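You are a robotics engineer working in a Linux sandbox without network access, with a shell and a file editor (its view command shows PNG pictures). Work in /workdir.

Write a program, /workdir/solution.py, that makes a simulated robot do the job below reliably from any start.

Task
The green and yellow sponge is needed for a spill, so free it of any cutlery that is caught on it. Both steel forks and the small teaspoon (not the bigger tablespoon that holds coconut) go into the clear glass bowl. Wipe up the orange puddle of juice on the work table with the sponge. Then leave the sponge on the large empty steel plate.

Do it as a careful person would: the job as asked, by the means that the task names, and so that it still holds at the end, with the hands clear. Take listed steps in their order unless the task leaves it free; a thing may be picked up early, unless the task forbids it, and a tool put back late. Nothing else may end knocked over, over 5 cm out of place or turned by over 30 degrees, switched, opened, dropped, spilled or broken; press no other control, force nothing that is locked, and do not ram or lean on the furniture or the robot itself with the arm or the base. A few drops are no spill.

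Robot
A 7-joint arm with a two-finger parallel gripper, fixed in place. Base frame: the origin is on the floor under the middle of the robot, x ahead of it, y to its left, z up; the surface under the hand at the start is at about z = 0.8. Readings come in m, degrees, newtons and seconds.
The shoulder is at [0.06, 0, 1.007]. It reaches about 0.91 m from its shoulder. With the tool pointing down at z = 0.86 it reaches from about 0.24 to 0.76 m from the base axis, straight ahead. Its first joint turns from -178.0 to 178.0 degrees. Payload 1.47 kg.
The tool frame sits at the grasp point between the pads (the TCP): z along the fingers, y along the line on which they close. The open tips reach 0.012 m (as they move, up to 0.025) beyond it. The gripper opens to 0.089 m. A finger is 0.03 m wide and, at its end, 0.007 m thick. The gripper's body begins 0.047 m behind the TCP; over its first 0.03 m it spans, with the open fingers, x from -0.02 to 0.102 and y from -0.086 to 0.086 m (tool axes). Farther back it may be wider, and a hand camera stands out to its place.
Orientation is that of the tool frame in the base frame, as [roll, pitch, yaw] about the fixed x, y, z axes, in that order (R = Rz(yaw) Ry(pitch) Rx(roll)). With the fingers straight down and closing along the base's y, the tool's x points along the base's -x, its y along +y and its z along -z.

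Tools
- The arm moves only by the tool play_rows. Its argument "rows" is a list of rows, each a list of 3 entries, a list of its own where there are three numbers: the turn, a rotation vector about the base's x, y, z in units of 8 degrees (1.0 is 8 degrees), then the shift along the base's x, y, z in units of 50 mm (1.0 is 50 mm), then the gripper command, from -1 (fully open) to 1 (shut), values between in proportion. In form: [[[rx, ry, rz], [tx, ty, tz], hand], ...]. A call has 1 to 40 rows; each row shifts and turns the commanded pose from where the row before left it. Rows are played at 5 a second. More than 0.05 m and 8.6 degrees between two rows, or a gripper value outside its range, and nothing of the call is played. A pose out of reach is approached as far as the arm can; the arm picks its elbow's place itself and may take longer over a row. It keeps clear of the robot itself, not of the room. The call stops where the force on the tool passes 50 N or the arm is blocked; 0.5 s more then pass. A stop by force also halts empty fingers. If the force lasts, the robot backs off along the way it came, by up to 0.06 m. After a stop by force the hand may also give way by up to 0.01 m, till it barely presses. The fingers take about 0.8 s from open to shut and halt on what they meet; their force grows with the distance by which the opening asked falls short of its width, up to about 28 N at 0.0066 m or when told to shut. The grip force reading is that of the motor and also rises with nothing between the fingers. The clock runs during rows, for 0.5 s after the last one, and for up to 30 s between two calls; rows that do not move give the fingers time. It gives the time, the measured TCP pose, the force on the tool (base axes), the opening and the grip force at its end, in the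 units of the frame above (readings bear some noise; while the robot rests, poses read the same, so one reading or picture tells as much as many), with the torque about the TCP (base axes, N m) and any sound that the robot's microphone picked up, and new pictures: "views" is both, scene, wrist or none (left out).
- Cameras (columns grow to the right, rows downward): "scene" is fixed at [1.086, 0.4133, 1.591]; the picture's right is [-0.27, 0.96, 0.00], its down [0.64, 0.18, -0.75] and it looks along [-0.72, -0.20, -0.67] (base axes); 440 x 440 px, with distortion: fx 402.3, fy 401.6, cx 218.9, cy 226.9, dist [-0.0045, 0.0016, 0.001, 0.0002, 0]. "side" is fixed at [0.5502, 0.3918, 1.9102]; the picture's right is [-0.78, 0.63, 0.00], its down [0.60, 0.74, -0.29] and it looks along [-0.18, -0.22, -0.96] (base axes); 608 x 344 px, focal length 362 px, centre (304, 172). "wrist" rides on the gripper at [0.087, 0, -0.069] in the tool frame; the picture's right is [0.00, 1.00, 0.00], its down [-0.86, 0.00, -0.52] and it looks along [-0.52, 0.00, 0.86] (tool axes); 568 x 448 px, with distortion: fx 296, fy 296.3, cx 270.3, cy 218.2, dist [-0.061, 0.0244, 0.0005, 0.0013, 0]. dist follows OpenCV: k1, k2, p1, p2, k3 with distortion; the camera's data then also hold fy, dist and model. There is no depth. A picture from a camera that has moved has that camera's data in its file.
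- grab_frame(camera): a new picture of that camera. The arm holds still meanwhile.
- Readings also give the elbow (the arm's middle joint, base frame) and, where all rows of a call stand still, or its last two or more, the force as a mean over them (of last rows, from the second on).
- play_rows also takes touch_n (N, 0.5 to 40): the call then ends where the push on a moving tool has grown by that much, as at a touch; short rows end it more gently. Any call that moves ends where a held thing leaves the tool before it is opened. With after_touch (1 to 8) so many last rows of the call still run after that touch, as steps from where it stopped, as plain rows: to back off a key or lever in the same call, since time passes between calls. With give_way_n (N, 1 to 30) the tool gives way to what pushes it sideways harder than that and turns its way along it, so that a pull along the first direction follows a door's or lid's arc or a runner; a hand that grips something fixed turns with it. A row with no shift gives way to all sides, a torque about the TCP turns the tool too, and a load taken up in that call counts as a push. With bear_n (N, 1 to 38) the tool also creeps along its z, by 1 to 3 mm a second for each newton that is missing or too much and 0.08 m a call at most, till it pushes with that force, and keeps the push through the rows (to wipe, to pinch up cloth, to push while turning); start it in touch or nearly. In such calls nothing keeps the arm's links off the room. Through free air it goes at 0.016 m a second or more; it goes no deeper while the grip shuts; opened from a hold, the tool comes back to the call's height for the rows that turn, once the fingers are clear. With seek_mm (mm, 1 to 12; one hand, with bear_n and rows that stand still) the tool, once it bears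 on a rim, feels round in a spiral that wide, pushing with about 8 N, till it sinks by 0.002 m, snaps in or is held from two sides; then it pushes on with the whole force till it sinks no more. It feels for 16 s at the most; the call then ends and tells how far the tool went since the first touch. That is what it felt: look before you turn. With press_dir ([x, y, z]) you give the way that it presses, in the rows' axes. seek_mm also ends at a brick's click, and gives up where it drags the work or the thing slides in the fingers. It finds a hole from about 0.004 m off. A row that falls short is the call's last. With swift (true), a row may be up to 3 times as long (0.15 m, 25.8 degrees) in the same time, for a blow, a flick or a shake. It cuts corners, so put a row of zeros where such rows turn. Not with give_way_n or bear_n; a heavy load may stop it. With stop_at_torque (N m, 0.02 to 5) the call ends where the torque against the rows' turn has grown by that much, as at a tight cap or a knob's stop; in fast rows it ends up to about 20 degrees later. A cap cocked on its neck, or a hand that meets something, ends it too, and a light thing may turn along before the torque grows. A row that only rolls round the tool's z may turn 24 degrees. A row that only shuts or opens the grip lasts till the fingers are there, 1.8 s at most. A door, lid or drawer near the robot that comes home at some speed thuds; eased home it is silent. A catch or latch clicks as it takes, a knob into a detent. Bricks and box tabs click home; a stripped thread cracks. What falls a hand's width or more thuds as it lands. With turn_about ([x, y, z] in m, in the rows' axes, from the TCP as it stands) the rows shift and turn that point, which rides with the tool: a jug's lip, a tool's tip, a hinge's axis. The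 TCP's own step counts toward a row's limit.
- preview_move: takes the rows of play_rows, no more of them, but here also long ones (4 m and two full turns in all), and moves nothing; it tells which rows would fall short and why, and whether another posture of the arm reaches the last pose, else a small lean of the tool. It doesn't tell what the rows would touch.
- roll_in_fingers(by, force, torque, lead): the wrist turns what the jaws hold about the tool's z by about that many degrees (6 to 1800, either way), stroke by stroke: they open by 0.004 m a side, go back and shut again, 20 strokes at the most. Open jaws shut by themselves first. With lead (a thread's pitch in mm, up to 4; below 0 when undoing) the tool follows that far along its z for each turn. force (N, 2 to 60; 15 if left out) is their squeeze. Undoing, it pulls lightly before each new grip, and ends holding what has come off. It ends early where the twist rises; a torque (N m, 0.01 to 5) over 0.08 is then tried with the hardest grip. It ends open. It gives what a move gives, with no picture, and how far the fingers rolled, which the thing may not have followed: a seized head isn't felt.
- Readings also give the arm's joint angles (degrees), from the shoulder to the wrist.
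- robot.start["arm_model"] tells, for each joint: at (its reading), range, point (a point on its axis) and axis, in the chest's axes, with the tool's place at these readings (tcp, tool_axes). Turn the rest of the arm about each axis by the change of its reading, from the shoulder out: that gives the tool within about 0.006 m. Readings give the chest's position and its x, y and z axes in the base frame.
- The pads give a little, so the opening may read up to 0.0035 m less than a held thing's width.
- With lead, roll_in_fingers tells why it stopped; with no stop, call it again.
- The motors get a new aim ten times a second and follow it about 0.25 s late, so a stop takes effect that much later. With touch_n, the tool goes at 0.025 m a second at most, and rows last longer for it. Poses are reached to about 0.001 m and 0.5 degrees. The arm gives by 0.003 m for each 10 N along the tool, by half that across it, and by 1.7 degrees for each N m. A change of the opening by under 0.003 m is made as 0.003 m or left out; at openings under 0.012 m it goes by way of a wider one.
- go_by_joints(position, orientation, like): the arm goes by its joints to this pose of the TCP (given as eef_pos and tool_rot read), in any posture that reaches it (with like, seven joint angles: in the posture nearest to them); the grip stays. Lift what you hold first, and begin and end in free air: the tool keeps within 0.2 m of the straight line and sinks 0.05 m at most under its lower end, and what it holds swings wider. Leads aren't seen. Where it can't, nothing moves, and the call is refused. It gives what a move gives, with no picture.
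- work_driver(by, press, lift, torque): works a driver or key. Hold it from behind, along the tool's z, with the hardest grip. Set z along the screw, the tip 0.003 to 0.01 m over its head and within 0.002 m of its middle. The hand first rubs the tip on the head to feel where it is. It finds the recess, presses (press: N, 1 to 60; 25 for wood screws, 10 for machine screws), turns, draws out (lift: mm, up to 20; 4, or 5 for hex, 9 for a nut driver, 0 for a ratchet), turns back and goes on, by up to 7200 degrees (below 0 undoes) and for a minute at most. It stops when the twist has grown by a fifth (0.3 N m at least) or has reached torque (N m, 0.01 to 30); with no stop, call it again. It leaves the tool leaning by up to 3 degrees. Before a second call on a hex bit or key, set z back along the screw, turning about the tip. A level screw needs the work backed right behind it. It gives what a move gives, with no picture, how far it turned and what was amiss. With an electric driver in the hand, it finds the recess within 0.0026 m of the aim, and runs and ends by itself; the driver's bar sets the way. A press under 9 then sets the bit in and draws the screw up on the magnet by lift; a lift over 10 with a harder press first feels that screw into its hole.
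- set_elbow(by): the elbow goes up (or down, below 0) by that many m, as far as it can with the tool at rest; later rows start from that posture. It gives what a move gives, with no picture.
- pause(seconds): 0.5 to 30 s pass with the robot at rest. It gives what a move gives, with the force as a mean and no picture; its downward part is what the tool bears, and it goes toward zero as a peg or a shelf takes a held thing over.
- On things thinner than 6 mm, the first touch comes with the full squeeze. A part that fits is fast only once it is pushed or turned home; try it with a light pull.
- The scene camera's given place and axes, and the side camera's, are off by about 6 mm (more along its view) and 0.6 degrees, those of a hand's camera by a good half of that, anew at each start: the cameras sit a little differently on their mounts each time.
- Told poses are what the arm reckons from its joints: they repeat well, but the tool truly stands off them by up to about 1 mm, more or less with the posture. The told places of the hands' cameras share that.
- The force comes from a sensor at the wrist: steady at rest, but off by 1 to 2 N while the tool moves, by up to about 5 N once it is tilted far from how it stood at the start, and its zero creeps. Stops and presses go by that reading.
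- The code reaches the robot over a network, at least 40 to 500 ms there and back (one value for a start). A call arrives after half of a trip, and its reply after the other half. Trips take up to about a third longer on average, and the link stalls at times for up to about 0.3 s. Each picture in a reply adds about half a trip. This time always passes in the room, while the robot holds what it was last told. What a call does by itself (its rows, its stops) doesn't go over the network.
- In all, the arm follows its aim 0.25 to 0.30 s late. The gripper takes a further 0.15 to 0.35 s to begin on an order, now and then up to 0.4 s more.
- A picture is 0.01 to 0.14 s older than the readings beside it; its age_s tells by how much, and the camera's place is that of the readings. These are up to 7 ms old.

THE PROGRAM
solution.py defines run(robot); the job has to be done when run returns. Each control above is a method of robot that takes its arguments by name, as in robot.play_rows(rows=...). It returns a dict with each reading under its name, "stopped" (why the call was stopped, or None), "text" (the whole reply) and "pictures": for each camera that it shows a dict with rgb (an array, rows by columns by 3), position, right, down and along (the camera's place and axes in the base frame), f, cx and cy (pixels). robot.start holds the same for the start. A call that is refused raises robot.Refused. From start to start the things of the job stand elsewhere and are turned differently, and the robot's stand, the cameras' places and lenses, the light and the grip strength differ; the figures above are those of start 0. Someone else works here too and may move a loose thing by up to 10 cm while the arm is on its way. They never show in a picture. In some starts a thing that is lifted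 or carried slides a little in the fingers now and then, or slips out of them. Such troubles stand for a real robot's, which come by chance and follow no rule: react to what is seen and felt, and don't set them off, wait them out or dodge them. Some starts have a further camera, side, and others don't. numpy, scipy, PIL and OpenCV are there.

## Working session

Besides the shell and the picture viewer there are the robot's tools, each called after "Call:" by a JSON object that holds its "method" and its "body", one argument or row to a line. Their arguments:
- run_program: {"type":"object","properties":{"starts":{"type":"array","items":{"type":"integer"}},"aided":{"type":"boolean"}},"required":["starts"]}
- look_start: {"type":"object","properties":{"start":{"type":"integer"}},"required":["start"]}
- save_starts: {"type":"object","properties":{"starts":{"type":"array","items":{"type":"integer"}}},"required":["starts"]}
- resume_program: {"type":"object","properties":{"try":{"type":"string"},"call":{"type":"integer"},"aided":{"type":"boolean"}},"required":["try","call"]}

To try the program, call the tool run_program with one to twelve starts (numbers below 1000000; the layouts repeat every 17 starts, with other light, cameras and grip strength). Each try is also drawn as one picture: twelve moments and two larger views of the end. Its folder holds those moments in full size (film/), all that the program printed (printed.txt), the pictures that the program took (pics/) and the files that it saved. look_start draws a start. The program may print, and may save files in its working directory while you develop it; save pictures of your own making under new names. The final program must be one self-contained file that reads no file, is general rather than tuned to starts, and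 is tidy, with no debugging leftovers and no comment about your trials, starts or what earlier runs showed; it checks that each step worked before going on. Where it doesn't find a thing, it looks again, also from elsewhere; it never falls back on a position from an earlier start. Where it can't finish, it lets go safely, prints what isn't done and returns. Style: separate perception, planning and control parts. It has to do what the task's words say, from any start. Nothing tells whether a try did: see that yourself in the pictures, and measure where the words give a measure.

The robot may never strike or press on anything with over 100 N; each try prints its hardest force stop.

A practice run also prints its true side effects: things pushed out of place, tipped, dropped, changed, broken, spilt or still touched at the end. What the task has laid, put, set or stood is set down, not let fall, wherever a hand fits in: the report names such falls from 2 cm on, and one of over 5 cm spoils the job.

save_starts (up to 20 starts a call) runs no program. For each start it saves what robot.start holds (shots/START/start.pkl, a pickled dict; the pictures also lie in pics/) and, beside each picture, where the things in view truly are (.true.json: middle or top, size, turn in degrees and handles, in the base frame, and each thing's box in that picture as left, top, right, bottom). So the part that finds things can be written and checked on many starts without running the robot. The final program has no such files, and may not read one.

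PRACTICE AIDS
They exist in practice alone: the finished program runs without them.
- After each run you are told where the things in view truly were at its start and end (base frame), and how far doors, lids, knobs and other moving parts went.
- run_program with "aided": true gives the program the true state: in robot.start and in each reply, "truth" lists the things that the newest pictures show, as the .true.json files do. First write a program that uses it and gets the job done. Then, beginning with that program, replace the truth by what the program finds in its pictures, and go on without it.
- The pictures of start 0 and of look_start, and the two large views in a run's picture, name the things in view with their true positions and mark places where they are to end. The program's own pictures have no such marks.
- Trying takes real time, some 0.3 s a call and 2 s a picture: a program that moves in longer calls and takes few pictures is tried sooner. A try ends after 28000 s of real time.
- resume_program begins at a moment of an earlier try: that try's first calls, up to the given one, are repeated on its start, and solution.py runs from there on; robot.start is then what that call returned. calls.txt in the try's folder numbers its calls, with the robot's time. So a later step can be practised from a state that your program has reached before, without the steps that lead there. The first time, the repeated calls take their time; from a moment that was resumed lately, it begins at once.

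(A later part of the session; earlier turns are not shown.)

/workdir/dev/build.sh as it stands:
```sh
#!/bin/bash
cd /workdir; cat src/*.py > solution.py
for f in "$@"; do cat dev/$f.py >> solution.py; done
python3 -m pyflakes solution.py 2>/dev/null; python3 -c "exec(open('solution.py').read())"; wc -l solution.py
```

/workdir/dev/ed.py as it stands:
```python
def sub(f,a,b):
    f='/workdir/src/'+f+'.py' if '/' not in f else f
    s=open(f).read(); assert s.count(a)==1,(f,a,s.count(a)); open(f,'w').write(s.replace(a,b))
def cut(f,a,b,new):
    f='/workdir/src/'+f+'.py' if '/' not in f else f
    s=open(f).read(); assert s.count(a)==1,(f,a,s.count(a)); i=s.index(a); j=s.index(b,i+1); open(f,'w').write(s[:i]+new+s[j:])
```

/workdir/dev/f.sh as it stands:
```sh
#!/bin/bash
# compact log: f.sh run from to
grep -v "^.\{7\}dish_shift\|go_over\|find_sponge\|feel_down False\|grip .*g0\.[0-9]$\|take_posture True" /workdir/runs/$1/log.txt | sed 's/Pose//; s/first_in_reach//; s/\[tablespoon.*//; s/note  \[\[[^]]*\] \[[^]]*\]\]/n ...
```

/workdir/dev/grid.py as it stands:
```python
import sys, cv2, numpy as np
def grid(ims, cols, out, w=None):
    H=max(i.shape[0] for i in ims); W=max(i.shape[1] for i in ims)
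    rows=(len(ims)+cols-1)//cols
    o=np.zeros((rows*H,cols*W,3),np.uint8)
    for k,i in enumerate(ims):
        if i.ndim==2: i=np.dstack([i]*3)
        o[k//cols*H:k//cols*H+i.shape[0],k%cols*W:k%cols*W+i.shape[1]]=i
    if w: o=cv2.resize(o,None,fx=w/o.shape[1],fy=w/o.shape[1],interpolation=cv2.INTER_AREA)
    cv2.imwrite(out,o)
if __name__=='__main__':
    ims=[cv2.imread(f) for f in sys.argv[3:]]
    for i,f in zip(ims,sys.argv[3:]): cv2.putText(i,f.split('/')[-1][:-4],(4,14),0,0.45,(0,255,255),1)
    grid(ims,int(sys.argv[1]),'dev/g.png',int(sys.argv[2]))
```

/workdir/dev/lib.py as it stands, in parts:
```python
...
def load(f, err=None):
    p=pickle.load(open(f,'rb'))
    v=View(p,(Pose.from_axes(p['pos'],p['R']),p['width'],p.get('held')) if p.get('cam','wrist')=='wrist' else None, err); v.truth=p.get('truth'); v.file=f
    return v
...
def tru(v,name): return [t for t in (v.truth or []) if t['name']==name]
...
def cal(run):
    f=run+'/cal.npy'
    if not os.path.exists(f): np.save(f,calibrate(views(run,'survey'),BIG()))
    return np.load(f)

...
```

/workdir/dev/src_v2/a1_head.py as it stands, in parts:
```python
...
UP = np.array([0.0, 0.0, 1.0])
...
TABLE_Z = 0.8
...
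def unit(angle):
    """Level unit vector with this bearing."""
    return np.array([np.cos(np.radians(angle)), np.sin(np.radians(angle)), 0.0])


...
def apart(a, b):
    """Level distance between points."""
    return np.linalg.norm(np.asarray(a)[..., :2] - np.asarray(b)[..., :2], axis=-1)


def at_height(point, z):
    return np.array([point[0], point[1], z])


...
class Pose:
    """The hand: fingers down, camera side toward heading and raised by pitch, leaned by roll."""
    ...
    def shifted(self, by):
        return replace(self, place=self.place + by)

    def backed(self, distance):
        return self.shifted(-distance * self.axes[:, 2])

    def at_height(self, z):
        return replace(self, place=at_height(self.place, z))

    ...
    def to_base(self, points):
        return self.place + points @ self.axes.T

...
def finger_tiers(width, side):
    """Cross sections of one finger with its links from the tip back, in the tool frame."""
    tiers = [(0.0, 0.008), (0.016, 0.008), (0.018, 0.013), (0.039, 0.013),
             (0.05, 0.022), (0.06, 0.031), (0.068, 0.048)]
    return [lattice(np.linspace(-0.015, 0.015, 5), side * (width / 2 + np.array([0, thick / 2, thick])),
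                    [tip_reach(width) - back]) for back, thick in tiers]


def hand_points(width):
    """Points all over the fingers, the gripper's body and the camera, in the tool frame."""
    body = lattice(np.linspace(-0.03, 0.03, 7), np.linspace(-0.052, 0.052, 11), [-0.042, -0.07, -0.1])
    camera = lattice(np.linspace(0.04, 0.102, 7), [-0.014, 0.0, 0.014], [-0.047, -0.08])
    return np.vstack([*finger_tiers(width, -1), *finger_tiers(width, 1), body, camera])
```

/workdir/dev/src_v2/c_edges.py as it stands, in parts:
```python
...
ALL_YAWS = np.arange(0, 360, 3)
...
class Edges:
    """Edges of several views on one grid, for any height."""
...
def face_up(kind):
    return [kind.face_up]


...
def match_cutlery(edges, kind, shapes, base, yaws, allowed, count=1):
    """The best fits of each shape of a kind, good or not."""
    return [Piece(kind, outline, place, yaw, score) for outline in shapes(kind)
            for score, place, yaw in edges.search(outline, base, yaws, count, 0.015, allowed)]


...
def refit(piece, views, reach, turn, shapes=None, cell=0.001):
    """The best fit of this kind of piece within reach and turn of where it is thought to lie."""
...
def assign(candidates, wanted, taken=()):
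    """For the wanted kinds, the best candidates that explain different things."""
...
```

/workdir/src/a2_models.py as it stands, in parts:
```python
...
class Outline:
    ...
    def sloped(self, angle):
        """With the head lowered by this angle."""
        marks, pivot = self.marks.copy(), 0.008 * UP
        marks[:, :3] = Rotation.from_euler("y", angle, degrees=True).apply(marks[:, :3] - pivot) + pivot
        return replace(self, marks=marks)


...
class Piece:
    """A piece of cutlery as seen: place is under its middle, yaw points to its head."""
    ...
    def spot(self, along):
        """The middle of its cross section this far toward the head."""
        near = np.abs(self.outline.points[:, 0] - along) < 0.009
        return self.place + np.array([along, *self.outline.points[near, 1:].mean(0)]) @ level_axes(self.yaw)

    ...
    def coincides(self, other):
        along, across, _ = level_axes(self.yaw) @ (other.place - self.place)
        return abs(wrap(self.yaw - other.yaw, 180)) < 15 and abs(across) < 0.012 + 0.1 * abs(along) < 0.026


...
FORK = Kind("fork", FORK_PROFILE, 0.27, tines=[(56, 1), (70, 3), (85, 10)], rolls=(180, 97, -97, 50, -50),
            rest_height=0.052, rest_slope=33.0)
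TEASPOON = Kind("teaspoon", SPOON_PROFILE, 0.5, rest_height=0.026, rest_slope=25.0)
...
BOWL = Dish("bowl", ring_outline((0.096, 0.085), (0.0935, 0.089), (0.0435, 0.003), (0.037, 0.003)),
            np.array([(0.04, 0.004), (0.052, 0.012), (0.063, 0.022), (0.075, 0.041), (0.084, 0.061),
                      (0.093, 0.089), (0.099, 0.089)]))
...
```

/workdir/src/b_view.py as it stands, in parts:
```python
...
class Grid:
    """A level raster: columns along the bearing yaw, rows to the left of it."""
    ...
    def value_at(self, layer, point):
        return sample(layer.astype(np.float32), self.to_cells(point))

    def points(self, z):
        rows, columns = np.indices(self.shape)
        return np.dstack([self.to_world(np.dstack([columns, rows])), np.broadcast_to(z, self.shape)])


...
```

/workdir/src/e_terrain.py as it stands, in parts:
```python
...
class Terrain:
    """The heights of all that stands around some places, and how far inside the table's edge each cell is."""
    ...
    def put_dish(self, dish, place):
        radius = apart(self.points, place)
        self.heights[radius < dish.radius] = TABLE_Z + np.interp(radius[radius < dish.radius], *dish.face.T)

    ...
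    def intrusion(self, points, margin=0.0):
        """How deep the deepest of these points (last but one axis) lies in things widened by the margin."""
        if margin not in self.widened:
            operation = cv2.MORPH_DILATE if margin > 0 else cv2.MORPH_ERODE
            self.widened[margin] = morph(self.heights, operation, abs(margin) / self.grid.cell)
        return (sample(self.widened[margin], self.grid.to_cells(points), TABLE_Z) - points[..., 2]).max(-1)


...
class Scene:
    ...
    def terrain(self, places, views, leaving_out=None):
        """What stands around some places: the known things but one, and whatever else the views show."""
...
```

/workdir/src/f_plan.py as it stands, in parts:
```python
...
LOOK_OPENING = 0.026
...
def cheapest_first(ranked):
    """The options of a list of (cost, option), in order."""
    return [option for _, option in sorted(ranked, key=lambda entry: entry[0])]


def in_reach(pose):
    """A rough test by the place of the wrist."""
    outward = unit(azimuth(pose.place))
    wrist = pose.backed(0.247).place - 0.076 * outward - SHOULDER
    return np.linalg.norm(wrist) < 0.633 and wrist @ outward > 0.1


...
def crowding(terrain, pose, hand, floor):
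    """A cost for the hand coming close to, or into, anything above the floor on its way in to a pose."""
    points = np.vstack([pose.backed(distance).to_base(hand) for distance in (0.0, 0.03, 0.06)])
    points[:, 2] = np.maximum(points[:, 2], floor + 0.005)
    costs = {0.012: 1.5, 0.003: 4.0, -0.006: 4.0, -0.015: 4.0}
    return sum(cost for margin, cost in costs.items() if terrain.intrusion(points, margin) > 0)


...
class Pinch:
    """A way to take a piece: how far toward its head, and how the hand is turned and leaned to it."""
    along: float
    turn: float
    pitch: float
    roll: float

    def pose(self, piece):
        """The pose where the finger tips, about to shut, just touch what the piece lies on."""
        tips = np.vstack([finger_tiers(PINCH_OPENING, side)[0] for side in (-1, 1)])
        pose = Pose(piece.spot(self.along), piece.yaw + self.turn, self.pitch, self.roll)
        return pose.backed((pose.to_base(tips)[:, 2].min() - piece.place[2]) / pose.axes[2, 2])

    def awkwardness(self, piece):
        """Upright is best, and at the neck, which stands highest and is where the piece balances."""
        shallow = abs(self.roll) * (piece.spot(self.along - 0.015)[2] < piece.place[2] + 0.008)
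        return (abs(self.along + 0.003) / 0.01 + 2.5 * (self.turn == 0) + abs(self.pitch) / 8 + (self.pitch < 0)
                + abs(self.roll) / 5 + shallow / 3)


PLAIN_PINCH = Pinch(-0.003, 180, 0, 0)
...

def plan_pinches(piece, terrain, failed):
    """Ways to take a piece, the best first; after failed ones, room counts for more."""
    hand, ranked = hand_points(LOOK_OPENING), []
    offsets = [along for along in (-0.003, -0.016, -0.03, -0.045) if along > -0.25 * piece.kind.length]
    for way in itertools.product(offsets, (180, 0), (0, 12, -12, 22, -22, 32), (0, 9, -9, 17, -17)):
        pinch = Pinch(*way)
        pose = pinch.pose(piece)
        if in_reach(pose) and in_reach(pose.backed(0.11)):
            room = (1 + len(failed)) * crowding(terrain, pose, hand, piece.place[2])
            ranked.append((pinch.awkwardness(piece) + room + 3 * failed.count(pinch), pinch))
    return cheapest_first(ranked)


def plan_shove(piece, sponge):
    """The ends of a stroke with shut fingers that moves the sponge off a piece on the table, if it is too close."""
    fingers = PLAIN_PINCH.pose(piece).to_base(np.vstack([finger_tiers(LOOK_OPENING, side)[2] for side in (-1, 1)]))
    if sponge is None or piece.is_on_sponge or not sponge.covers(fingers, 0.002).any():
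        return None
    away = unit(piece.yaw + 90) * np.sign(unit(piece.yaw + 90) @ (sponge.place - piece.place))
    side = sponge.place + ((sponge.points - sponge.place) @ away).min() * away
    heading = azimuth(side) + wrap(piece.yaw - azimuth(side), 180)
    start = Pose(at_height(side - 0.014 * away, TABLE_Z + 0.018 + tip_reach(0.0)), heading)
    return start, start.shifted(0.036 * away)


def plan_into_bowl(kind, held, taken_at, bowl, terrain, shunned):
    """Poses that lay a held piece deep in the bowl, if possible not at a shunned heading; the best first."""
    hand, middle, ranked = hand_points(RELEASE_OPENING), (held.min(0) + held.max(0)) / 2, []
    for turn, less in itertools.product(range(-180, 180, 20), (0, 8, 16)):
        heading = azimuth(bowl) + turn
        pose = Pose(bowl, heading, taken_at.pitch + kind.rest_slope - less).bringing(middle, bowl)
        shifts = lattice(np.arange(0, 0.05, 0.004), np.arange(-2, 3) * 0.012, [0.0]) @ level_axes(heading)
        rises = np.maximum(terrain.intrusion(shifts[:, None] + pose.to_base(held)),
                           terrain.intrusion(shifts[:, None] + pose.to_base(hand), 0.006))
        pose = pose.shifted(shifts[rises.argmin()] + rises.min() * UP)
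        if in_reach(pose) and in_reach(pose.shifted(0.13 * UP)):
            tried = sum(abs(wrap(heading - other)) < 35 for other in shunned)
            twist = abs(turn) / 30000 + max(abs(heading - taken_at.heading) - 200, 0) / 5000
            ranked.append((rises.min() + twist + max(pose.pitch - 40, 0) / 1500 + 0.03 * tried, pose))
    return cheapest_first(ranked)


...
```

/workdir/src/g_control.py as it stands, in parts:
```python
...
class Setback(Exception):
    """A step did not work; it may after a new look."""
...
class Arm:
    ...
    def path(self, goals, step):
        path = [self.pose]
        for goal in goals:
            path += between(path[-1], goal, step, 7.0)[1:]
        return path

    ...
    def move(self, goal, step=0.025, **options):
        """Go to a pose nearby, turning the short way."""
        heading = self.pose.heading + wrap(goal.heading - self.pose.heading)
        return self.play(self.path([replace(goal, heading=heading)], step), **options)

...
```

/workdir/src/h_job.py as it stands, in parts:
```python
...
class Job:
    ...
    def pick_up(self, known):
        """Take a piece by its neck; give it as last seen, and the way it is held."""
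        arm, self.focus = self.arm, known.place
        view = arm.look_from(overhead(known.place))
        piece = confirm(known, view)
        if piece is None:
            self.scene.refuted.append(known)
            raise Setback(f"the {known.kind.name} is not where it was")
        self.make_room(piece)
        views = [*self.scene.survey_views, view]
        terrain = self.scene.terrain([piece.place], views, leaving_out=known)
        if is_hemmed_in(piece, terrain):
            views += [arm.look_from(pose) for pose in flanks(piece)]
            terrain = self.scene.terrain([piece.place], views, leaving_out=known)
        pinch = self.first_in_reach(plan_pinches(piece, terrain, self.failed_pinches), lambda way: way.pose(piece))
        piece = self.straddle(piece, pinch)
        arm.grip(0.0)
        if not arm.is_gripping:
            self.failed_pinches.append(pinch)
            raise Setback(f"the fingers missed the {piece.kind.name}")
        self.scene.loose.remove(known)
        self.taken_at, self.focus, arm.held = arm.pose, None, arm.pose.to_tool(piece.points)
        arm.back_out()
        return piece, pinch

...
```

```bash
cd /workdir; cat > dev/t54.py <<'EOF'
import sys,time
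exec(open('/workdir/dev/lib.py').read())
cv2.setNumThreads(1)
fs=[f for r in sorted(glob.glob('/workdir/runs/01[5-9]_*')+glob.glob('/workdir/runs/025_*')) for f in sorted(glob.glob(r+'/p*_checkbowl.pkl'))+sorted(glob.glob(r+'/p*_countbowl.pkl'))[:2]]
new=lambda k:[k.face_up.sloped(s) for s in (k.rest_slope+2,k.rest_slope-8,-k.rest_slope)]+[o.sloped(k.rest_slope-4) for o in k.tumbled]
V={'now':(leaning,0.0,0.0015,4),'steep':(new,-0.004,0.0015,4)}
name=sys.argv[1]; shapes,dz,cell,cnt=V[name]
def work(f):
    r=os.path.dirname(f); v=load(f,cal(r))
    if not v.truth: return []
    b=tru(v,'glass mixing bowl')
    if not b: return []
    bowl=at_height(b[0]['centre'],0.8); out=[]
    T=[(t['name'],Piece(FORK,FORK.face_up,np.array(t['centre']),t['yaw'],1)) for t in v.truth if t['name'] in('fork','teaspoon') and apart(t['centre'],bowl)<0.07]
    edges=Edges([v],Grid(bowl,(0.28,0.28),cell)); allowed=apart(edges.grid.points(0.0),bowl)<0.06
    for kind in (FORK,TEASPOON):
        hints=match_cutlery(edges,kind,shapes,TABLE_Z+kind.rest_height+dz,ALL_YAWS,allowed,cnt)
        for i,(n,t) in enumerate([x for x in T if x[0]==kind.name]+[(None,None)]):
            others=[p for _,p in T if p is not t]
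            fits=[refit(h,[v],0.004,3) for h in assign(hints,[kind]*6,others)]
            fits=[p for p in fits if not any(p.coincides(o) for o in others)]
            if t is not None: fits=[p for p in fits if p.coincides(t)]
            out.append((name,kind.name,t is not None,len(T),max([p.score-2*p.outline.doubt for p in fits],default=0),f[14:]))
    return out
fs=fs[::2]; R=[]
for f in fs:
    t=time.time(); R+=work(f); print(f[14:],round(time.time()-t,1),flush=True,file=sys.stderr)
pickle.dump(R,open('/workdir/dev/inbowl_%s.pk'%name,'wb'))
for k in ('fork','teaspoon'):
    pos=np.array([r[4] for r in R if r[:3]==(name,k,True)]); neg=np.array([r[4] for r in R if r[:3]==(name,k,False)])
    print(name,k,len(pos),'pos',np.percentile(pos,[0,5,10,25,50,75]).round(2),'neg',np.percentile(neg,[50,90,97,100]).round(2))
EOF
dev/build.sh
export OMP_NUM_THREADS=1 OPENBLAS_NUM_THREADS=1
(timeout 540 python3 dev/t54.py now 2>dev/now.err & timeout 540 python3 dev/t54.py steep 2>dev/steep.err; wait); tail -3 dev/now.err; wc -l dev/*.err
```

```text
1756 solution.py
015_start5/p019_checkbowl.pkl 30.2
015_start5/p034_checkbowl.pkl 23.1
017_start10/p025_checkbowl.pkl 32.3
 14 dev/now.err
 12 dev/steep.err
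 26 total
```

```bash
cd /workdir; export OMP_NUM_THREADS=1 OPENBLAS_NUM_THREADS=1
cp solution.py dev/sol_eval.py; grep -n "solution" dev/lib.py; 
nohup python3 dev/t54.py now >dev/now.out 2>dev/now.err &
nohup python3 dev/t54.py steep >dev/steep.out 2>dev/steep.err &
sleep 5; cat dev/lib.py | head -60; cat dev/ed.py
```

```text
import sys, glob, pickle, time, os
sys.path.insert(0,'/workdir/dev')
from grid import grid as mosaic
src=''.join(open(f).read() for f in sorted(glob.glob('/workdir/src/*.py')))
exec(compile(src,'SRC','exec'))
def load(f, err=None):
    p=pickle.load(open(f,'rb'))
    v=View(p,(Pose.from_axes(p['pos'],p['R']),p['width'],p.get('held')) if p.get('cam','wrist')=='wrist' else None, err); v.truth=p.get('truth'); v.file=f
    return v
def views(run,tag,err=None): return [load(f,err) for f in sorted(glob.glob(f'{run}/p*_{tag}.pkl'))]
def show(ims,cols,w=None): mosaic([np.clip(i,0,255).astype(np.uint8)[...,::-1] if i.ndim==3 else np.clip(i,0,255).astype(np.uint8) for i in ims],cols,'/workdir/dev/g.png',w)
def tru(v,name): return [t for t in (v.truth or []) if t['name']==name]
BIG=lambda: Grid((0.4,0.15),(1.1,1.7),0.002)
def cal(run):
    f=run+'/cal.npy'
    if not os.path.exists(f): np.save(f,calibrate(views(run,'survey'),BIG()))
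    return np.load(f)

def alltruth(vs,name):
    o={}
    for v in vs:
        for t in tru(v,name): o[tuple(t['centre'])]=t
    return list(o.values())
def label(vs,p,yaw):
    b=min([(apart(t['centre'],p),n,t) for n in('fork','teaspoon','tablespoon','glass mixing bowl','draining plate') for t in alltruth(vs,n)],key=lambda x:x[0],default=(1,))
    if b[0]>0.05: return '-'
    d=level_axes(b[2]['yaw'])@(p-np.array(b[2]['centre']))*1000
    return '%s:%.0f,%.0f/%.0f'%(b[1][:4],d[0],d[1],wrap(yaw-b[2]['yaw']))
def pl(vs,ps): return ' '.join('[%s%s %.2f %s]'%(p.kind.name[:3],oid(p),p.score,label(vs,p.place,p.yaw)) for p in ps)
def syaw(t):
    c=np.array(t['corners'])[:,:2]; return bearing(max((c[1]-c[0],c[2]-c[1]),key=np.linalg.norm))
def ortho(vs,g,z=0.8):
    best=np.zeros(g.shape); out=np.zeros((*g.shape,3),np.float32); P=g.points(z)
    for v in vs:
        rgb,valid=v.from_above(g,z); w=valid*(v.place[2]-z)/np.linalg.norm(P-v.place,axis=2)
        m=w>best; out[m]=rgb[m]; best[m]=w[m]
    return out
def draw(v,ps):
    im=v.rgb.copy()
    for p,col in zip(ps,[(255,0,0),(0,255,0),(0,120,255),(255,255,0),(255,0,255)]*3):
        for c in v.project(p.points): cv2.circle(im,tuple(c.round().astype(int)),1,col,-1)
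    return im
def scene_of(run):
    f=run+'/scene.pk'; vs=views(run,'survey',cal(run))[:8]; S=Scene()
    if os.path.exists(f):
        d=pickle.load(open(f,'rb')); K={k.name:k for k in(FORK,TEASPOON,TABLESPOON)}
        S.dishes={BOWL:d['b'],PLATE:d['p']}; S.sponge=Sponge(*d['s']); S.puddle=d['w']; S.loose=[Piece(K[n],K[n].face_up,p,y,s) for n,p,y,s in d['l']]
        S.survey_views,S.surveyed_points=vs,S.known_points(); return S
    m=np.mean([azimuth(v.tool[0].place) for v in vs])+4.4
    S.note_survey(vs,Grid(from_shoulder(m,0.48,TABLE_Z),(0.9,1.6),0.002,m))
    pickle.dump(dict(b=S.dishes[BOWL],p=S.dishes[PLATE],s=(S.sponge.place,S.sponge.yaw,S.sponge.bare),w=S.puddle,l=[(p.kind.name,p.place,p.yaw,p.score) for p in S.loose]),open(f,'wb'))
    return S
def tmap(T,poses=(),w=0.026,k=2.5):
    im=cv2.resize(cv2.applyColorMap(np.clip((T.heights-0.8)/0.18*255,0,255).astype(np.uint8),cv2.COLORMAP_TURBO)[...,::-1].copy(),None,fx=k,fy=k,interpolation=0)
    for p in poses:
        for c in T.grid.to_cells(p.to_base(hand_points(w))): im[int(c[1]*k+1),int(c[0]*k+1)]=255
    return im.astype(np.float32)

def oid(p): return next((' r%d'%r for r,o in zip((0,180,97,-97,50,-50),any_way_up(p.kind)) if o is p.outline),' s')

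def sub(f,a,b):
    f='/workdir/src/'+f+'.py' if '/' not in f else f
    s=open(f).read(); assert s.count(a)==1,(f,a,s.count(a)); open(f,'w').write(s.replace(a,b))
def cut(f,a,b,new):
    f='/workdir/src/'+f+'.py' if '/' not in f else f
    s=open(f).read(); assert s.count(a)==1,(f,a,s.count(a)); i=s.index(a); j=s.index(b,i+1); open(f,'w').write(s[:i]+new+s[j:])
```

```bash
cd /workdir; cp -r src dev/src_v3; python3 - <<'EOF'
exec(open('/workdir/dev/ed.py').read())
sub('f_plan','''    """A way to take a piece: how far toward its head, and how the hand is turned and leaned to it."""
    along: float
    turn: float
    pitch: float
    roll: float
''','''    """A way to take a piece: how far toward its head, and how the hand is turned and leaned to it."""
    along: float
    turn: float
    pitch: float
    roll: float
    drags: bool = False     # good only for dragging the piece to where there is more room
''')
sub('f_plan','''        shallow = abs(self.roll) * (piece.spot(self.along - 0.015)[2] < piece.place[2] + 0.008)
''','''        shallow = abs(self.roll) * (piece.spot(self.along - 0.015)[2] < piece.place[2] + 0.008)
        if self.drags:
            return 6 + self.pitch / 16 + abs(self.roll) / 8 + shallow / 3
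''')
cut('f_plan','def plan_pinches','def plan_shove','''def plan_pinches(piece, terrain, failed):
    """Ways to take a piece, the best first; after failed ones, room counts for more and dragging is an option."""
    hand, length, rolls, ranked = hand_points(LOOK_OPENING), piece.kind.length, (0, 9, -9, 17, -17), []
    offsets = [along for along in (-0.003, -0.016, -0.03, -0.045) if along > -length / 4]
    ways = list(itertools.product(offsets, (180, 0), (0, 12, -12, 22, -22, 32), rolls))
    if failed:
        ways += itertools.product((0.012, 0.012 - length / 2), (180, 0), (0, 22, 32, 45), rolls, [True])
    for pinch in itertools.starmap(Pinch, ways):
        pose = pinch.pose(piece)
        if in_reach(pose) and in_reach(pose.backed(0.11)):
            room = (1 + len(failed)) * crowding(terrain, pose, hand, piece.place[2])
            ranked.append((pinch.awkwardness(piece) + room + 3 * failed.count(pinch), pinch))
    return cheapest_first(ranked)


def plan_drag(piece, terrain):
    """A short level shift that brings a piece to where there is most room to take it."""
    points = np.vstack([piece.points, PLAIN_PINCH.pose(piece).to_base(hand_points(LOOK_OPENING))])

    def cost(shift):
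        overlaps = np.maximum(terrain.intrusion((points + shift)[:, None], 0.02), 0)
        return overlaps.mean() + (terrain.grid.value_at(terrain.inland, piece.place + shift) < 0.08)

    return min((0.05 * unit(angle) for angle in range(0, 360, 15)), key=cost)


''')
sub('h_job','''        self.scene.loose.remove(known)
''','''        if pinch.drags:
            self.failed_pinches = []
            arm.move(arm.pose.shifted(plan_drag(piece, terrain) + 0.001 * UP), 0.004, touch_n=5.0)
            raise Setback(f"the {piece.kind.name} had to be dragged clear")
        self.scene.loose.remove(known)
''')
EOF
dev/build.sh hooks; ls runs | tail -9; dev/f.sh runs/025_start1716 2>/dev/null | grep -n -i "slip\|SETBACK" | head -8; head -5 runs/025_start1716/calls.txt
```

```text
1871 solution.py
024_start1709
024_start1711
024_start1712
025_start1713
025_start1714
025_start1715
025_start1716
025_start1717
025_start1720
1 2.5 s play_rows
2 6.6 s play_rows
3 8.2 s go_by_joints
4 8.6 s grab_frame
5 11.1 s play_rows
```

```bash
cd /workdir; cat dev/f.sh; grep -n -i "slip\|SETBACK\|first_in" runs/025_start1716/log.txt | cut -c1-190 | head -14; sed -n 25,60p runs/025_start1716/calls.txt | tr '\n' ';'
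```

```text
#!/bin/bash
# compact log: f.sh run from to
grep -v "^.\{7\}dish_shift\|go_over\|find_sponge\|feel_down False\|grip .*g0\.[0-9]$\|take_posture True" /workdir/runs/$1/log.txt | sed 's/Pose//; s/first_in_reach//; s/\[tablespoon.*//; s/note  \[\[[^]]*\] \[[^]]*\]\]/note/; s/, /,/g; s/\([^0-9]\)0\./\1./g' | cut -c1-170 | awk -v a=${2:-0} -v b=${3:-9999} '$1>=a && $1<=b'
11:  66.2 first_in_reach Pinch(along=-0.003, turn=180, pitch=0, roll=0) 
21:  95.2 first_in_reach Pose([0.646, 0.026, 0.871] h3 p33 r0) 
23: 108.1 DEV SLIP Pose([0.548, 0.108, 0.942] h28 p-0 r0) from bowl 0.109
24: 109.3 SETBACK what the hand held has slipped out Pose([0.548, 0.108, 0.942] h28 p-0 r0) F[0.2, 0.2, 0.1] w0.0000 g17.1
32: 138.1 first_in_reach Pinch(along=-0.003, turn=180, pitch=0, roll=0) 
42: 164.3 first_in_reach Pose([0.622, 0.024, 0.857] h2 p9 r0) 
57: 204.8 first_in_reach Pinch(along=-0.003, turn=180, pitch=0, roll=0) 
62: 215.9 SETBACK something is in the way of the fork Pose([0.571, 0.117, 0.913] h25 p-0 r0) F[0.1, -0.4, 0.0] w0.0260 g0.0
72: 253.1 first_in_reach Pinch(along=-0.045, turn=180, pitch=0, roll=0) 
77: 264.6 SETBACK something is in the way of the fork Pose([0.608, 0.136, 0.914] h26 p0 r0) F[-0.3, 0.1, 0.9] w0.0260 g0.2
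89: 301.6 first_in_reach Pinch(along=-0.045, turn=180, pitch=-12, roll=-9) 
94: 315.9 SETBACK something is in the way of the fork Pose([0.615, 0.149, 0.855] h25 p-12 r-9) F[0.4, 1.3, -0.2] w0.0255 g0.1
106: 353.6 first_in_reach Pinch(along=-0.045, turn=180, pitch=0, roll=-9) 
111: 365.8 SETBACK something is in the way of the fork Pose([0.6, 0.148, 0.9] h25 p0 r-9) F[0.0, 0.2, 1.3] w0.0260 g0.0
25 76.8 s play_rows;26 77.2 s grab_frame;27 78.8 s play_rows;28 83.2 s play_rows;29 83.5 s grab_frame;30 85.0 s play_rows;31 86.7 s play_rows;32 90.7 s play_rows;33 91.7 s play_rows;34 93.5 s play_rows;35 95.2 s play_rows;36 96.4 s preview_move;37 102.9 s play_rows;38 105.4 s play_rows;39 108.1 s play_rows;40 109.3 s play_rows;41 111.0 s play_rows;42 112.3 s play_rows;43 116.2 s play_rows;44 116.6 s grab_frame;45 121.7 s play_rows;46 123.6 s go_by_joints;47 124.0 s grab_frame;48 138.1 s play_rows;49 138.4 s grab_frame;50 140.3 s preview_move;51 142.2 s play_rows;52 144.3 s play_rows;53 145.9 s play_rows;54 146.3 s grab_frame;55 147.7 s play_rows;56 152.1 s play_rows;57 152.4 s grab_frame;58 153.8 s play_rows;59 155.6 s play_rows;60 159.6 s play_rows;
```

Call:
{"method": "resume_program", "body": {
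  "try": "025_start1716",
  "call": 42,
  "aided": true
}}

```text
start 1716: the program ran to its end; ended at 2104 s after 793 calls; force stops 0; side effects: none; picture: runs/026_start1716/film.png
truly, at the start (base frame, m): fork middle [0.294, 0.333, 0.838], turned -45.0 degrees; glass mixing bowl middle [0.617, 0.024, 0.844], turned 74.0 degrees; teaspoon middle [0.269, 0.303, 0.838], turned -45.0 degrees; fork middle [0.364, 0.47, 0.811], turned 62.0 degrees; sponge middle [0.276, 0.318, 0.816]; draining plate middle [0.185, 0.667, 0.809], turned 141.0 degrees; lid latch middle [0.543, 0.451, 0.904], slid to 0.0 (shut 0.0, open 0.009); pulse button middle [0.36, 0.757, 0.874], slid to -0.0 (shut 0.0, open 0.004)
truly, at the end (base frame, m): fork middle [0.567, 0.115, 0.811], turned -156.0 degrees; glass mixing bowl middle [0.614, 0.023, 0.844], turned 78.0 degrees; teaspoon middle [0.636, 0.017, 0.835], turned -161.0 degrees; fork middle [0.634, -0.007, 0.86], turned 124.0 degrees; sponge middle [0.181, 0.662, 0.82]; draining plate middle [0.185, 0.667, 0.809], turned 141.0 degrees; tablespoon middle [0.718, 0.23, 0.809], turned -56.0 degrees; coconut slice middle [0.685, 0.276, 0.811], turned -57.0 degrees; coconut slice middle [0.673, 0.28, 0.806], turned -56.0 degrees; coconut slice middle [0.693, 0.283, 0.808], turned -56.0 degrees; jar spindle middle [0.61, 0.383, 0.831], turned to -0.0 degrees (shut 0.0, open 360.0); grinder jar middle [0.594, 0.399, 0.856], turned -45.0 degrees; lid latch middle [0.543, 0.451, 0.904], slid to 0.0 (shut 0.0, open 0.009); measuring cup middle [0.898, 0.163, 0.817], turned -53.0 degrees; dough ball middle [0.859, -0.004, 0.816]; small steel plate middle [0.902, -0.018, 0.809], turned -45.0 degrees
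truly, parts that move: lid latch slides from 0 (shut) to 9 (open) mm: 0 at the start, 0 to 0 on the way, 0 at the end; pulse button slides from 0 (shut) to 4 (open) mm: -0 at the start, -0 to -0 on the way, -0 at the end; kitchen scale tare button slides from 0 (shut) to 2 (open) mm: -0 at the start, -0 to -0 on the way, -0 at the end; speed dial turns from 0 (shut) to 135 (open) degrees: 0 at the start, 0 to 0 on the way, 0 at the end; drive coupler turns from 0 (shut) to 360 (open) degrees: -0 at the start, -0 to -0 on the way, -0 at the end; jar spindle turns from 0 (shut) to 360 (open) degrees: -0 at the start, -0 to -0 on the way, -0 at the end
setback t=342 pic24: something is in the way of the fork
setback t=394 pic30: something is in the way of the fork
setback t=452 pic36: something is in the way of the fork
setback t=510 pic42: something is in the way of the fork
setback t=568 pic48: something is in the way of the fork
setback t=629 pic55: the fingers missed the fork
setback t=706 pic62: the fingers missed the fork
setback t=763 pic68: something is in the way of the fork
setback t=827 pic75: the fingers missed the fork
setback t=900 pic82: the fingers missed the fork
setback t=956 pic88: something is in the way of the fork
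setback t=1017 pic95: the fingers missed the fork
setback t=1089 pic102: the fingers missed the fork
setback t=1145 pic108: something is in the way of the fork
setback t=1270 pic122: the fingers missed the fork
setback t=1339 pic129: the fingers missed the fork
setback t=1407 pic136: the fingers missed the fork
setback t=1478 pic143: the fingers missed the fork
setback t=1534 pic149: something is in the way of the fork
setback t=1592 pic156: the fingers missed the fork
setback t=1661 pic163: the fingers missed the fork
setback t=1730 pic170: the fingers missed the fork
setback t=1805 pic177: the fingers missed the fork
setback t=1860 pic183: something is in the way of the fork
setback t=1912 pic189: something is in the way of the fork
setback t=1964 pic195: something is in the way of the fork
setback t=2032 pic202: the fingers missed the fork
setback t=2100 pic209: the fingers missed the fork
Not done: put the forks and the teaspoon into the bowl (the fingers missed the fork).
```

```bash
cd /workdir; dev/f.sh 026_start1716 300 920 | grep -v "pic.*looka\|note\|find_in" | cut -c1-175; cat dev/now.out dev/steep.out
```

```text
 309.4    pic 20 checkbowl fork[.567,.115,.811]
 324.2    pic 21 pickup fork[.567,.115,.811]
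 328.4    pic 22 pickup fork[.567,.115,.811]
 330.5    pic 23 pickup fork[.567,.115,.811] teas[.638,.016,.835] fork[.635,-.007,.861]
 330.5  Pinch(along=-.003,turn=180,pitch=0,roll=0,drags=False) 
 338.3    pic 24 follow fork[.567,.115,.811]
 338.3 follow fork(.63 [.568,.115,.8] -156 o0) 
 342.4 feel_down True ([.571,.116,.905] h25 p-0 r0) F[.3,.2,.1] w.0255 g.1 goal z .843
 342.4 SETBACK something is in the way of the fork ([.571,.116,.905] h25 p-0 r0) F[.3,.2,.1] w.0255 g.1
 355.2    GLIDE FAILED ([.536,.02,1.036] h73 p31 r-0) -> Pose([.536,.019,1.036] h73 p31 r0) [81.7,-41.4,-74.7,117.4,-13.4,61.8,-61.4]
 373.3    pic 27 pickup fork[.567,.115,.811]
 377.6    pic 28 pickup fork[.567,.115,.811]
 379.6    pic 29 pickup fork[.567,.115,.811] teas[.638,.017,.835] fork[.635,-.006,.86]
 379.6  Pinch(along=np.float64(-.0855),turn=180,pitch=0,roll=0,drags=True) 
 387.7    pic 30 follow fork[.567,.115,.811]
 387.7 follow fork(.62 [.567,.115,.8] -155 o0) 
 393.9 feel_down True ([.644,.151,.86] h25 p-0 r0) F[.5,1.1,.0] w.0252 g.1 goal z .843
 393.9 SETBACK something is in the way of the fork ([.644,.151,.86] h25 p-0 r0) F[.5,1.1,.0] w.0252 g.1
 402.0    GLIDE FAILED ([.497,.188,1.037] h-47 p31 r-0) -> Pose([.498,.187,1.036] h-47 p31 r0) [-7.4,-6.9,42.1,116.6,-28.9,66.5,92.7]
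 408.9    GLIDE FAILED ([.535,.02,1.037] h73 p31 r-0) -> Pose([.536,.02,1.036] h73 p31 r0) [50.6,-10.4,-57.7,117.2,24.4,64.5,-89.9]
 428.4    pic 33 pickup fork[.567,.115,.811]
 432.3    pic 34 pickup fork[.567,.115,.811]
 434.4    pic 35 pickup fork[.567,.115,.811] teas[.638,.017,.835] fork[.635,-.006,.86]
 434.4  Pinch(along=np.float64(-.0855),turn=0,pitch=0,roll=0,drags=True) 
 446.0    pic 36 follow fork[.567,.115,.811]
 446.0 follow fork(.47 [.564,.115,.8] -156 o0) 
 452.0 feel_down True ([.642,.151,.86] h-155 p0 r0) F[.5,1.0,.0] w.0252 g.0 goal z .843
 452.0 SETBACK something is in the way of the fork ([.642,.151,.86] h-155 p0 r0) F[.5,1.0,.0] w.0252 g.0
 466.6    GLIDE FAILED ([.536,.02,1.036] h72 p31 r-0) -> Pose([.535,.02,1.036] h73 p31 r0) [50.1,-10.4,-57.1,117.4,24.4,64.1,-89.5]
 488.2    pic 39 pickup fork[.567,.115,.811]
 492.4    pic 40 pickup fork[.567,.115,.811]
 494.5    pic 41 pickup fork[.567,.115,.811] teas[.638,.017,.835] fork[.635,-.006,.86]
 494.5  Pinch(along=np.float64(-.0855),turn=180,pitch=0,roll=0,drags=True) 
 504.1    pic 42 follow fork[.567,.115,.811]
 504.1 follow fork(.64 [.568,.115,.8] -155 o0) 
 510.4 feel_down True ([.646,.152,.857] h25 p-0 r0) F[.8,.7,.1] w.0252 g.0 goal z .843
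 510.4 SETBACK something is in the way of the fork ([.646,.152,.857] h25 p-0 r0) F[.8,.7,.1] w.0252 g.0
 518.5    GLIDE FAILED ([.498,.187,1.036] h-47 p31 r-0) -> Pose([.497,.186,1.036] h-47 p31 r0) [-4.5,-6.5,39.1,116.4,-29.0,66.8,93.2]
 525.3    GLIDE FAILED ([.536,.019,1.036] h73 p31 r-0) -> Pose([.535,.019,1.036] h73 p31 r0) [50.5,-10.4,-57.7,117.2,24.4,64.4,-89.9]
 543.6    pic 45 pickup fork[.567,.115,.811]
 548.1    pic 46 pickup fork[.567,.115,.811]
 550.2    pic 47 pickup fork[.567,.115,.811] teas[.638,.017,.835] fork[.635,-.006,.86]
 550.2  Pinch(along=np.float64(-.0855),turn=0,pitch=0,roll=0,drags=True) 
 561.9    pic 48 follow fork[.567,.115,.811]
 561.9 follow fork(.47 [.563,.114,.8] -155 o0) 
 567.8 feel_down True ([.641,.151,.86] h-155 p0 r-0) F[.9,2.2,.2] w.0252 g.1 goal z .843
 567.8 SETBACK something is in the way of the fork ([.641,.151,.86] h-155 p0 r-0) F[.9,2.2,.2] w.0252 g.1
 582.4    GLIDE FAILED ([.535,.02,1.036] h73 p31 r0) -> Pose([.535,.02,1.036] h73 p31 r0) [45.7,-8.6,-53.8,116.6,26.5,65.9,-91.3]
 599.9    pic 51 pickup fork[.567,.115,.811]
 604.2    pic 52 pickup fork[.567,.115,.811]
 606.5    pic 53 pickup fork[.567,.115,.811] teas[.637,.017,.835] fork[.635,-.006,.86]
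 606.5  Pinch(along=np.float64(-.0855),turn=180,pitch=0,roll=-9,drags=True) 
 614.6    pic 54 follow fork[.567,.115,.811]
 614.6 follow fork(.66 [.567,.115,.8] -155 o0) 
 621.1    pic 55 follow fork[.567,.115,.811]
 621.1 follow fork(.60 [.564,.113,.8] -155 o0) 
 626.3 feel_down True ([.639,.156,.843] h26 p-0 r-9) F[.9,.6,.4] w.0164 g.0 goal z .823
 629.3 grip  ([.639,.156,.844] h26 p-0 r-9) F[.7,-.2,.2] w.0000 g18.8
 629.3 SETBACK the fingers missed the fork ([.639,.156,.844] h26 p-0 r-9) F[.7,-.2,.2] w.0000 g18.8
 637.6    GLIDE FAILED ([.498,.187,1.036] h-48 p31 r0) -> Pose([.498,.187,1.036] h-47 p31 r0) [-6.6,-6.4,41.2,116.2,-29.2,66.9,93.5]
 644.6    GLIDE FAILED ([.536,.019,1.036] h73 p31 r-0) -> Pose([.536,.02,1.036] h73 p31 r0) [47.8,-9.2,-55.3,116.7,25.1,65.1,-90.3]
 664.3    pic 58 pickup fork[.567,.115,.811]
 668.7    pic 59 pickup fork[.567,.115,.811]
 671.6    pic 60 pickup fork[.567,.115,.811] teas[.637,.017,.835] fork[.635,-.006,.86]
 671.6  Pinch(along=np.float64(-.0855),turn=0,pitch=0,roll=9,drags=True) 
 682.5    GLIDE FAILED ([.631,.183,1.019] h-155 p0 r9) -> Pose([.631,.184,1.02] h-155 p0 r9) [-112.6,-57.4,90.5,72.7,50.7,94.2,146.3]
 689.8    pic 61 follow fork[.567,.115,.811]
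 689.8 follow fork(.58 [.564,.115,.8] -155 o0) 
 696.1    pic 62 follow fork[.567,.115,.811]
 696.1 follow fork(.60 [.568,.118,.8] -156 o0) 
 702.6 feel_down True ([.644,.158,.837] h-156 p-0 r9) F[.9,.3,-.3] w.0169 g.0 goal z .823
 705.5 grip  ([.644,.158,.838] h-156 p-0 r9) F[.3,-.2,.4] w.0000 g19.1
 705.5 SETBACK the fingers missed the fork ([.644,.158,.838] h-156 p-0 r9) F[.3,-.2,.4] w.0000 g19.1
 714.9    GLIDE FAILED ([.497,.188,1.035] h-47 p31 r-0) -> Pose([.497,.187,1.036] h-47 p31 r0) [117.8,-18.3,-71.8,114.0,-48.9,80.1,106.9]
 723.6    GLIDE FAILED ([.536,.019,1.036] h73 p31 r0) -> Pose([.535,.02,1.036] h73 p31 r0) [50.9,-9.9,-58.1,116.7,24.5,65.0,-89.8]
 742.4    pic 65 pickup fork[.567,.115,.811]
 746.3    pic 66 pickup fork[.567,.115,.811]
 748.4    pic 67 pickup fork[.567,.115,.811] teas[.637,.017,.835] fork[.635,-.006,.86]
 748.4  Pinch(along=np.float64(-.0855),turn=180,pitch=0,roll=0,drags=True) 
 756.5    pic 68 follow fork[.567,.115,.811]
 756.5 follow fork(.67 [.568,.115,.8] -155 o0) 
 763.0 feel_down True ([.646,.152,.855] h25 p-0 r0) F[.1,.4,.6] w.0260 g.1 goal z .843
 763.0 SETBACK something is in the way of the fork ([.646,.152,.855] h25 p-0 r0) F[.1,.4,.6] w.0260 g.1
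 771.1    GLIDE FAILED ([.498,.186,1.036] h-47 p31 r-0) -> Pose([.497,.186,1.036] h-47 p31 r0) [-5.4,-6.6,40.0,116.5,-29.1,66.8,92.9]
 778.1    GLIDE FAILED ([.535,.019,1.036] h72 p31 r0) -> Pose([.535,.019,1.036] h73 p31 r0) [49.6,-10.0,-56.8,117.1,24.5,64.6,-89.3]
 797.5    pic 71 pickup fork[.567,.115,.811]
 802.1    pic 72 pickup fork[.567,.115,.811]
 804.2    pic 73 pickup fork[.567,.115,.811] teas[.637,.017,.835] fork[.635,-.006,.86]
 804.2  Pinch(along=np.float64(-.0855),turn=180,pitch=0,roll=-9,drags=True) 
 812.1    pic 74 follow fork[.567,.115,.811]
 812.1 follow fork(.68 [.566,.114,.8] -155 o0) 
 818.6    pic 75 follow fork[.567,.115,.811]
 818.6 follow fork(.60 [.563,.113,.8] -155 o0) 
 823.5 feel_down True ([.638,.155,.844] h25 p-0 r-9) F[.7,1.0,1.1] w.0169 g.1 goal z .823
 826.6 grip  ([.638,.156,.846] h25 p-0 r-9) F[.5,.2,.4] w.0000 g18.8
 826.6 SETBACK the fingers missed the fork ([.638,.156,.846] h25 p-0 r-9) F[.5,.2,.4] w.0000 g18.8
 834.8    GLIDE FAILED ([.497,.187,1.038] h-47 p31 r0) -> Pose([.497,.188,1.036] h-47 p31 r0) [-5.7,-6.8,40.4,116.5,-29.0,66.9,93.1]
 841.8    GLIDE FAILED ([.535,.02,1.035] h73 p31 r0) -> Pose([.535,.02,1.036] h73 p31 r0) [49.2,-9.4,-56.6,116.8,25.2,65.3,-90.5]
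 860.2    pic 78 pickup fork[.567,.115,.811]
 864.6    pic 79 pickup fork[.567,.115,.811]
 866.6    pic 80 pickup fork[.567,.115,.811] teas[.637,.017,.835] fork[.635,-.006,.86]
 866.6  Pinch(along=np.float64(-.0855),turn=0,pitch=0,roll=9,drags=True) 
 877.9    GLIDE FAILED ([.629,.181,1.019] h-155 p1 r9) -> Pose([.629,.181,1.02] h-156 p0 r9) [-112.1,-57.7,89.7,73.5,51.0,94.5,146.4]
 884.5    pic 81 follow fork[.567,.115,.811]
 884.5 follow fork(.63 [.566,.117,.8] -156 o0) 
 890.8    pic 82 follow fork[.567,.115,.811]
 890.8 follow fork(.62 [.568,.118,.8] -156 o0) 
 897.0 feel_down True ([.644,.158,.836] h-156 p0 r9) F[.6,.2,.6] w.0169 g.2 goal z .823
 900.0 grip  ([.644,.158,.837] h-156 p0 r9) F[.2,.1,.5] w.0000 g18.4
 900.0 SETBACK the fingers missed the fork ([.644,.158,.837] h-156 p0 r9) F[.2,.1,.5] w.0000 g18.4
 909.6    GLIDE FAILED ([.497,.186,1.035] h-47 p31 r0) -> Pose([.497,.186,1.036] h-47 p31 r0) [115.5,-17.6,-70.2,114.6,-48.4,79.3,106.5]
 918.2    GLIDE FAILED ([.534,.019,1.036] h73 p31 r0) -> Pose([.535,.019,1.036] h73 p31 r0) [50.4,-10.3,-57.5,117.0,24.0,64.7,-89.4]
now fork 70 pos [0.   0.04 0.11 0.17 0.3  0.42] neg [0.09 0.17 0.22 0.56]
now teaspoon 44 pos [0.   0.29 0.33 0.43 0.51 0.6 ] neg [0.34 0.43 0.53 0.54]
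steep fork 70 pos [0.   0.09 0.1  0.19 0.32 0.49] neg [0.12 0.19 0.25 0.56]
steep teaspoon 44 pos [0.   0.01 0.27 0.38 0.52 0.6 ] neg [0.34 0.42 0.5  0.55]
```

```bash
cd /workdir; python3 - <<'EOF'
import pickle
A=pickle.load(open('dev/inbowl_now.pk','rb')); B=pickle.load(open('dev/inbowl_steep.pk','rb'))
for a,b in zip(A,B):
    if 'count' in a[5] and (a[1]=='fork' or a[2]): print(a[5][:24],a[1],a[2],a[3],'%.2f %.2f'%(a[4],b[4]))
import numpy as np
for k,th in (('fork',0.27),('teaspoon',0.5)):
  for n,R in (('now',A),('steep',B)):
    for cnt in (1,2,3):
        p=np.array([r[4] for r in R if r[1]==k and r[2] and r[3]==cnt]); q=np.array([r[4] for r in R if r[1]==k and not r[2] and r[3]==cnt])
        print(k,n,cnt,len(p),'hit %.2f'%(p>th).mean() if len(p) else '', 'false',(q>th).sum(),len(q))
EOF
```

```text
015_start1/p043_countbow fork True 2 0.25 0.23
015_start1/p043_countbow fork True 2 0.21 0.28
015_start1/p043_countbow fork False 2 0.09 0.13
015_start4/p031_countbow fork True 2 0.17 0.17
015_start4/p031_countbow fork False 2 0.14 0.16
015_start4/p031_countbow teaspoon True 2 0.52 0.54
018_start30/p032_countbo fork True 2 0.21 0.09
018_start30/p032_countbo fork False 2 0.05 -0.01
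018_start30/p032_countbo teaspoon True 2 0.50 0.48
025_start1713/p026_count fork True 2 0.17 0.14
025_start1713/p026_count fork False 2 0.03 0.09
025_start1713/p026_count teaspoon True 2 0.44 0.38
025_start1714/p014_count fork True 1 0.24 0.56
025_start1714/p014_count fork False 1 0.14 0.15
025_start1717/p014_count fork True 1 0.30 0.30
025_start1717/p014_count fork False 1 0.06 0.06
fork now 1 13 hit 0.62 false 0 20
fork now 2 25 hit 0.48 false 1 23
fork now 3 32 hit 0.66 false 0 16
fork steep 1 13 hit 0.77 false 0 20
fork steep 2 25 hit 0.44 false 1 23
fork steep 3 32 hit 0.62 false 1 16
teaspoon now 1 7 hit 0.86 false 0 20
teaspoon now 2 21 hit 0.67 false 2 23
teaspoon now 3 16 hit 0.38 false 1 16
teaspoon steep 1 7 hit 0.86 false 0 20
teaspoon steep 2 21 hit 0.57 false 2 23
teaspoon steep 3 16 hit 0.44 false 0 16
```

```bash
cd /workdir; cp dev/src_v3/*.py src/; python3 - <<'EOF'
exec(open('/workdir/dev/ed.py').read())
sub('f_plan','''def plan_into_bowl(''','''def plan_rakes(piece, terrain):
    """The ends of strokes with shut fingers that swing one end of a hemmed-in piece into the open, the best first."""
    hand, tips = hand_points(0.0), np.vstack([finger_tiers(0.0, side)[0] for side in (-1, 1)])
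    wanted = PLAIN_PINCH.pose(piece).to_base(hand)[:, None]
    out = min((unit(piece.yaw + turn) for turn in (-90, 90)),
              key=lambda way: np.maximum(terrain.intrusion(wanted + 0.04 * way, 0.02), 0).sum())
    ends, ranked = (0.012 - piece.kind.length / 2, piece.kind.length / 2 - 0.02), []
    for along, turn, pitch, roll in itertools.product(ends, range(0, 360, 20), (0, -12, -24, 20, 40), (0, 15, -15)):
        pose = Pose(at_height(piece.spot(along), TABLE_Z), piece.yaw + turn, pitch, roll)
        offsets = pose.to_base(tips) - pose.place
        gap = (offsets @ out).max() + (0.016 if along > 0 else 0.009)
        start = pose.shifted(-gap * out - offsets[:, 2].min() * UP)
        stroke = [start.shifted(length * out) for length in (0.0, 0.035, 0.07)]
        if all(in_reach(pose) for pose in (start.backed(0.11), *stroke)):
            room = sum(crowding(terrain, pose, hand, TABLE_Z) for pose in stroke)
            ranked.append((room + (abs(pitch) + abs(roll)) / 30 + (along > 0), (stroke[0], stroke[-1])))
    return cheapest_first(ranked)


def plan_into_bowl(''')
EOF
cat > dev/t55.py <<'EOF'
exec(open('/workdir/dev/lib.py').read())
bowl=np.array([0.55,0.0,0.8]); T=Terrain([bowl]); T.put_dish(BOWL,bowl)
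hand=hand_points(0.0)
for kind in (FORK,TEASPOON):
    for d in (0.075,0.09,0.105,0.12):
        row=[]
        for off in (-0.04,0,0.04):
            p=Piece(kind,kind.face_up,bowl+np.array([off,d,0]),0.0,1)
            t=time.time(); s,e=plan_rakes(p,T)[0]
            row.append('%4.1f x%.3f h%d p%d r%d dy%.2f'%(crowding(T,s,hand,0.8),s.place[0]-p.place[0],s.heading,s.pitch,s.roll,(e.place-s.place)[1]))
        print(kind.name,d,*row,sep=' | ')
print(time.time()-t)
EOF
python3 dev/t55.py
```

```text
fork | 0.075 |  0.0 x-0.086 h160 p-12 r0 dy0.07 |  0.0 x-0.086 h260 p40 r0 dy-0.07 |  0.0 x0.078 h20 p-12 r-15 dy-0.07
fork | 0.09 |  0.0 x-0.086 h160 p0 r0 dy0.07 |  5.5 x-0.086 h80 p-24 r-15 dy0.07 |  0.0 x0.078 h20 p-12 r-15 dy0.07
fork | 0.105 |  0.0 x-0.086 h140 p0 r0 dy0.07 |  1.5 x-0.086 h140 p-12 r15 dy0.07 |  0.0 x0.078 h20 p-12 r0 dy0.07
fork | 0.12 |  0.0 x-0.086 h120 p0 r0 dy0.07 |  0.0 x-0.086 h140 p-12 r15 dy0.07 |  0.0 x0.078 h20 p0 r0 dy0.07
teaspoon | 0.075 |  5.5 x-0.058 h140 p-12 r15 dy0.07 |  1.5 x-0.058 h240 p40 r15 dy-0.07 |  0.0 x0.050 h300 p20 r-15 dy-0.07
teaspoon | 0.09 |  1.5 x-0.058 h140 p-12 r15 dy0.07 |  9.5 x-0.058 h220 p40 r15 dy0.07 |  5.5 x0.050 h100 p-24 r15 dy0.07
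teaspoon | 0.105 |  0.0 x-0.058 h260 p40 r15 dy0.07 |  5.5 x-0.058 h220 p40 r15 dy0.07 |  1.5 x0.050 h260 p40 r0 dy0.07
teaspoon | 0.12 |  0.0 x-0.058 h120 p-12 r0 dy0.07 |  1.5 x-0.058 h240 p40 r15 dy0.07 |  0.0 x0.050 h260 p40 r15 dy0.07
0.5346434116363525
```

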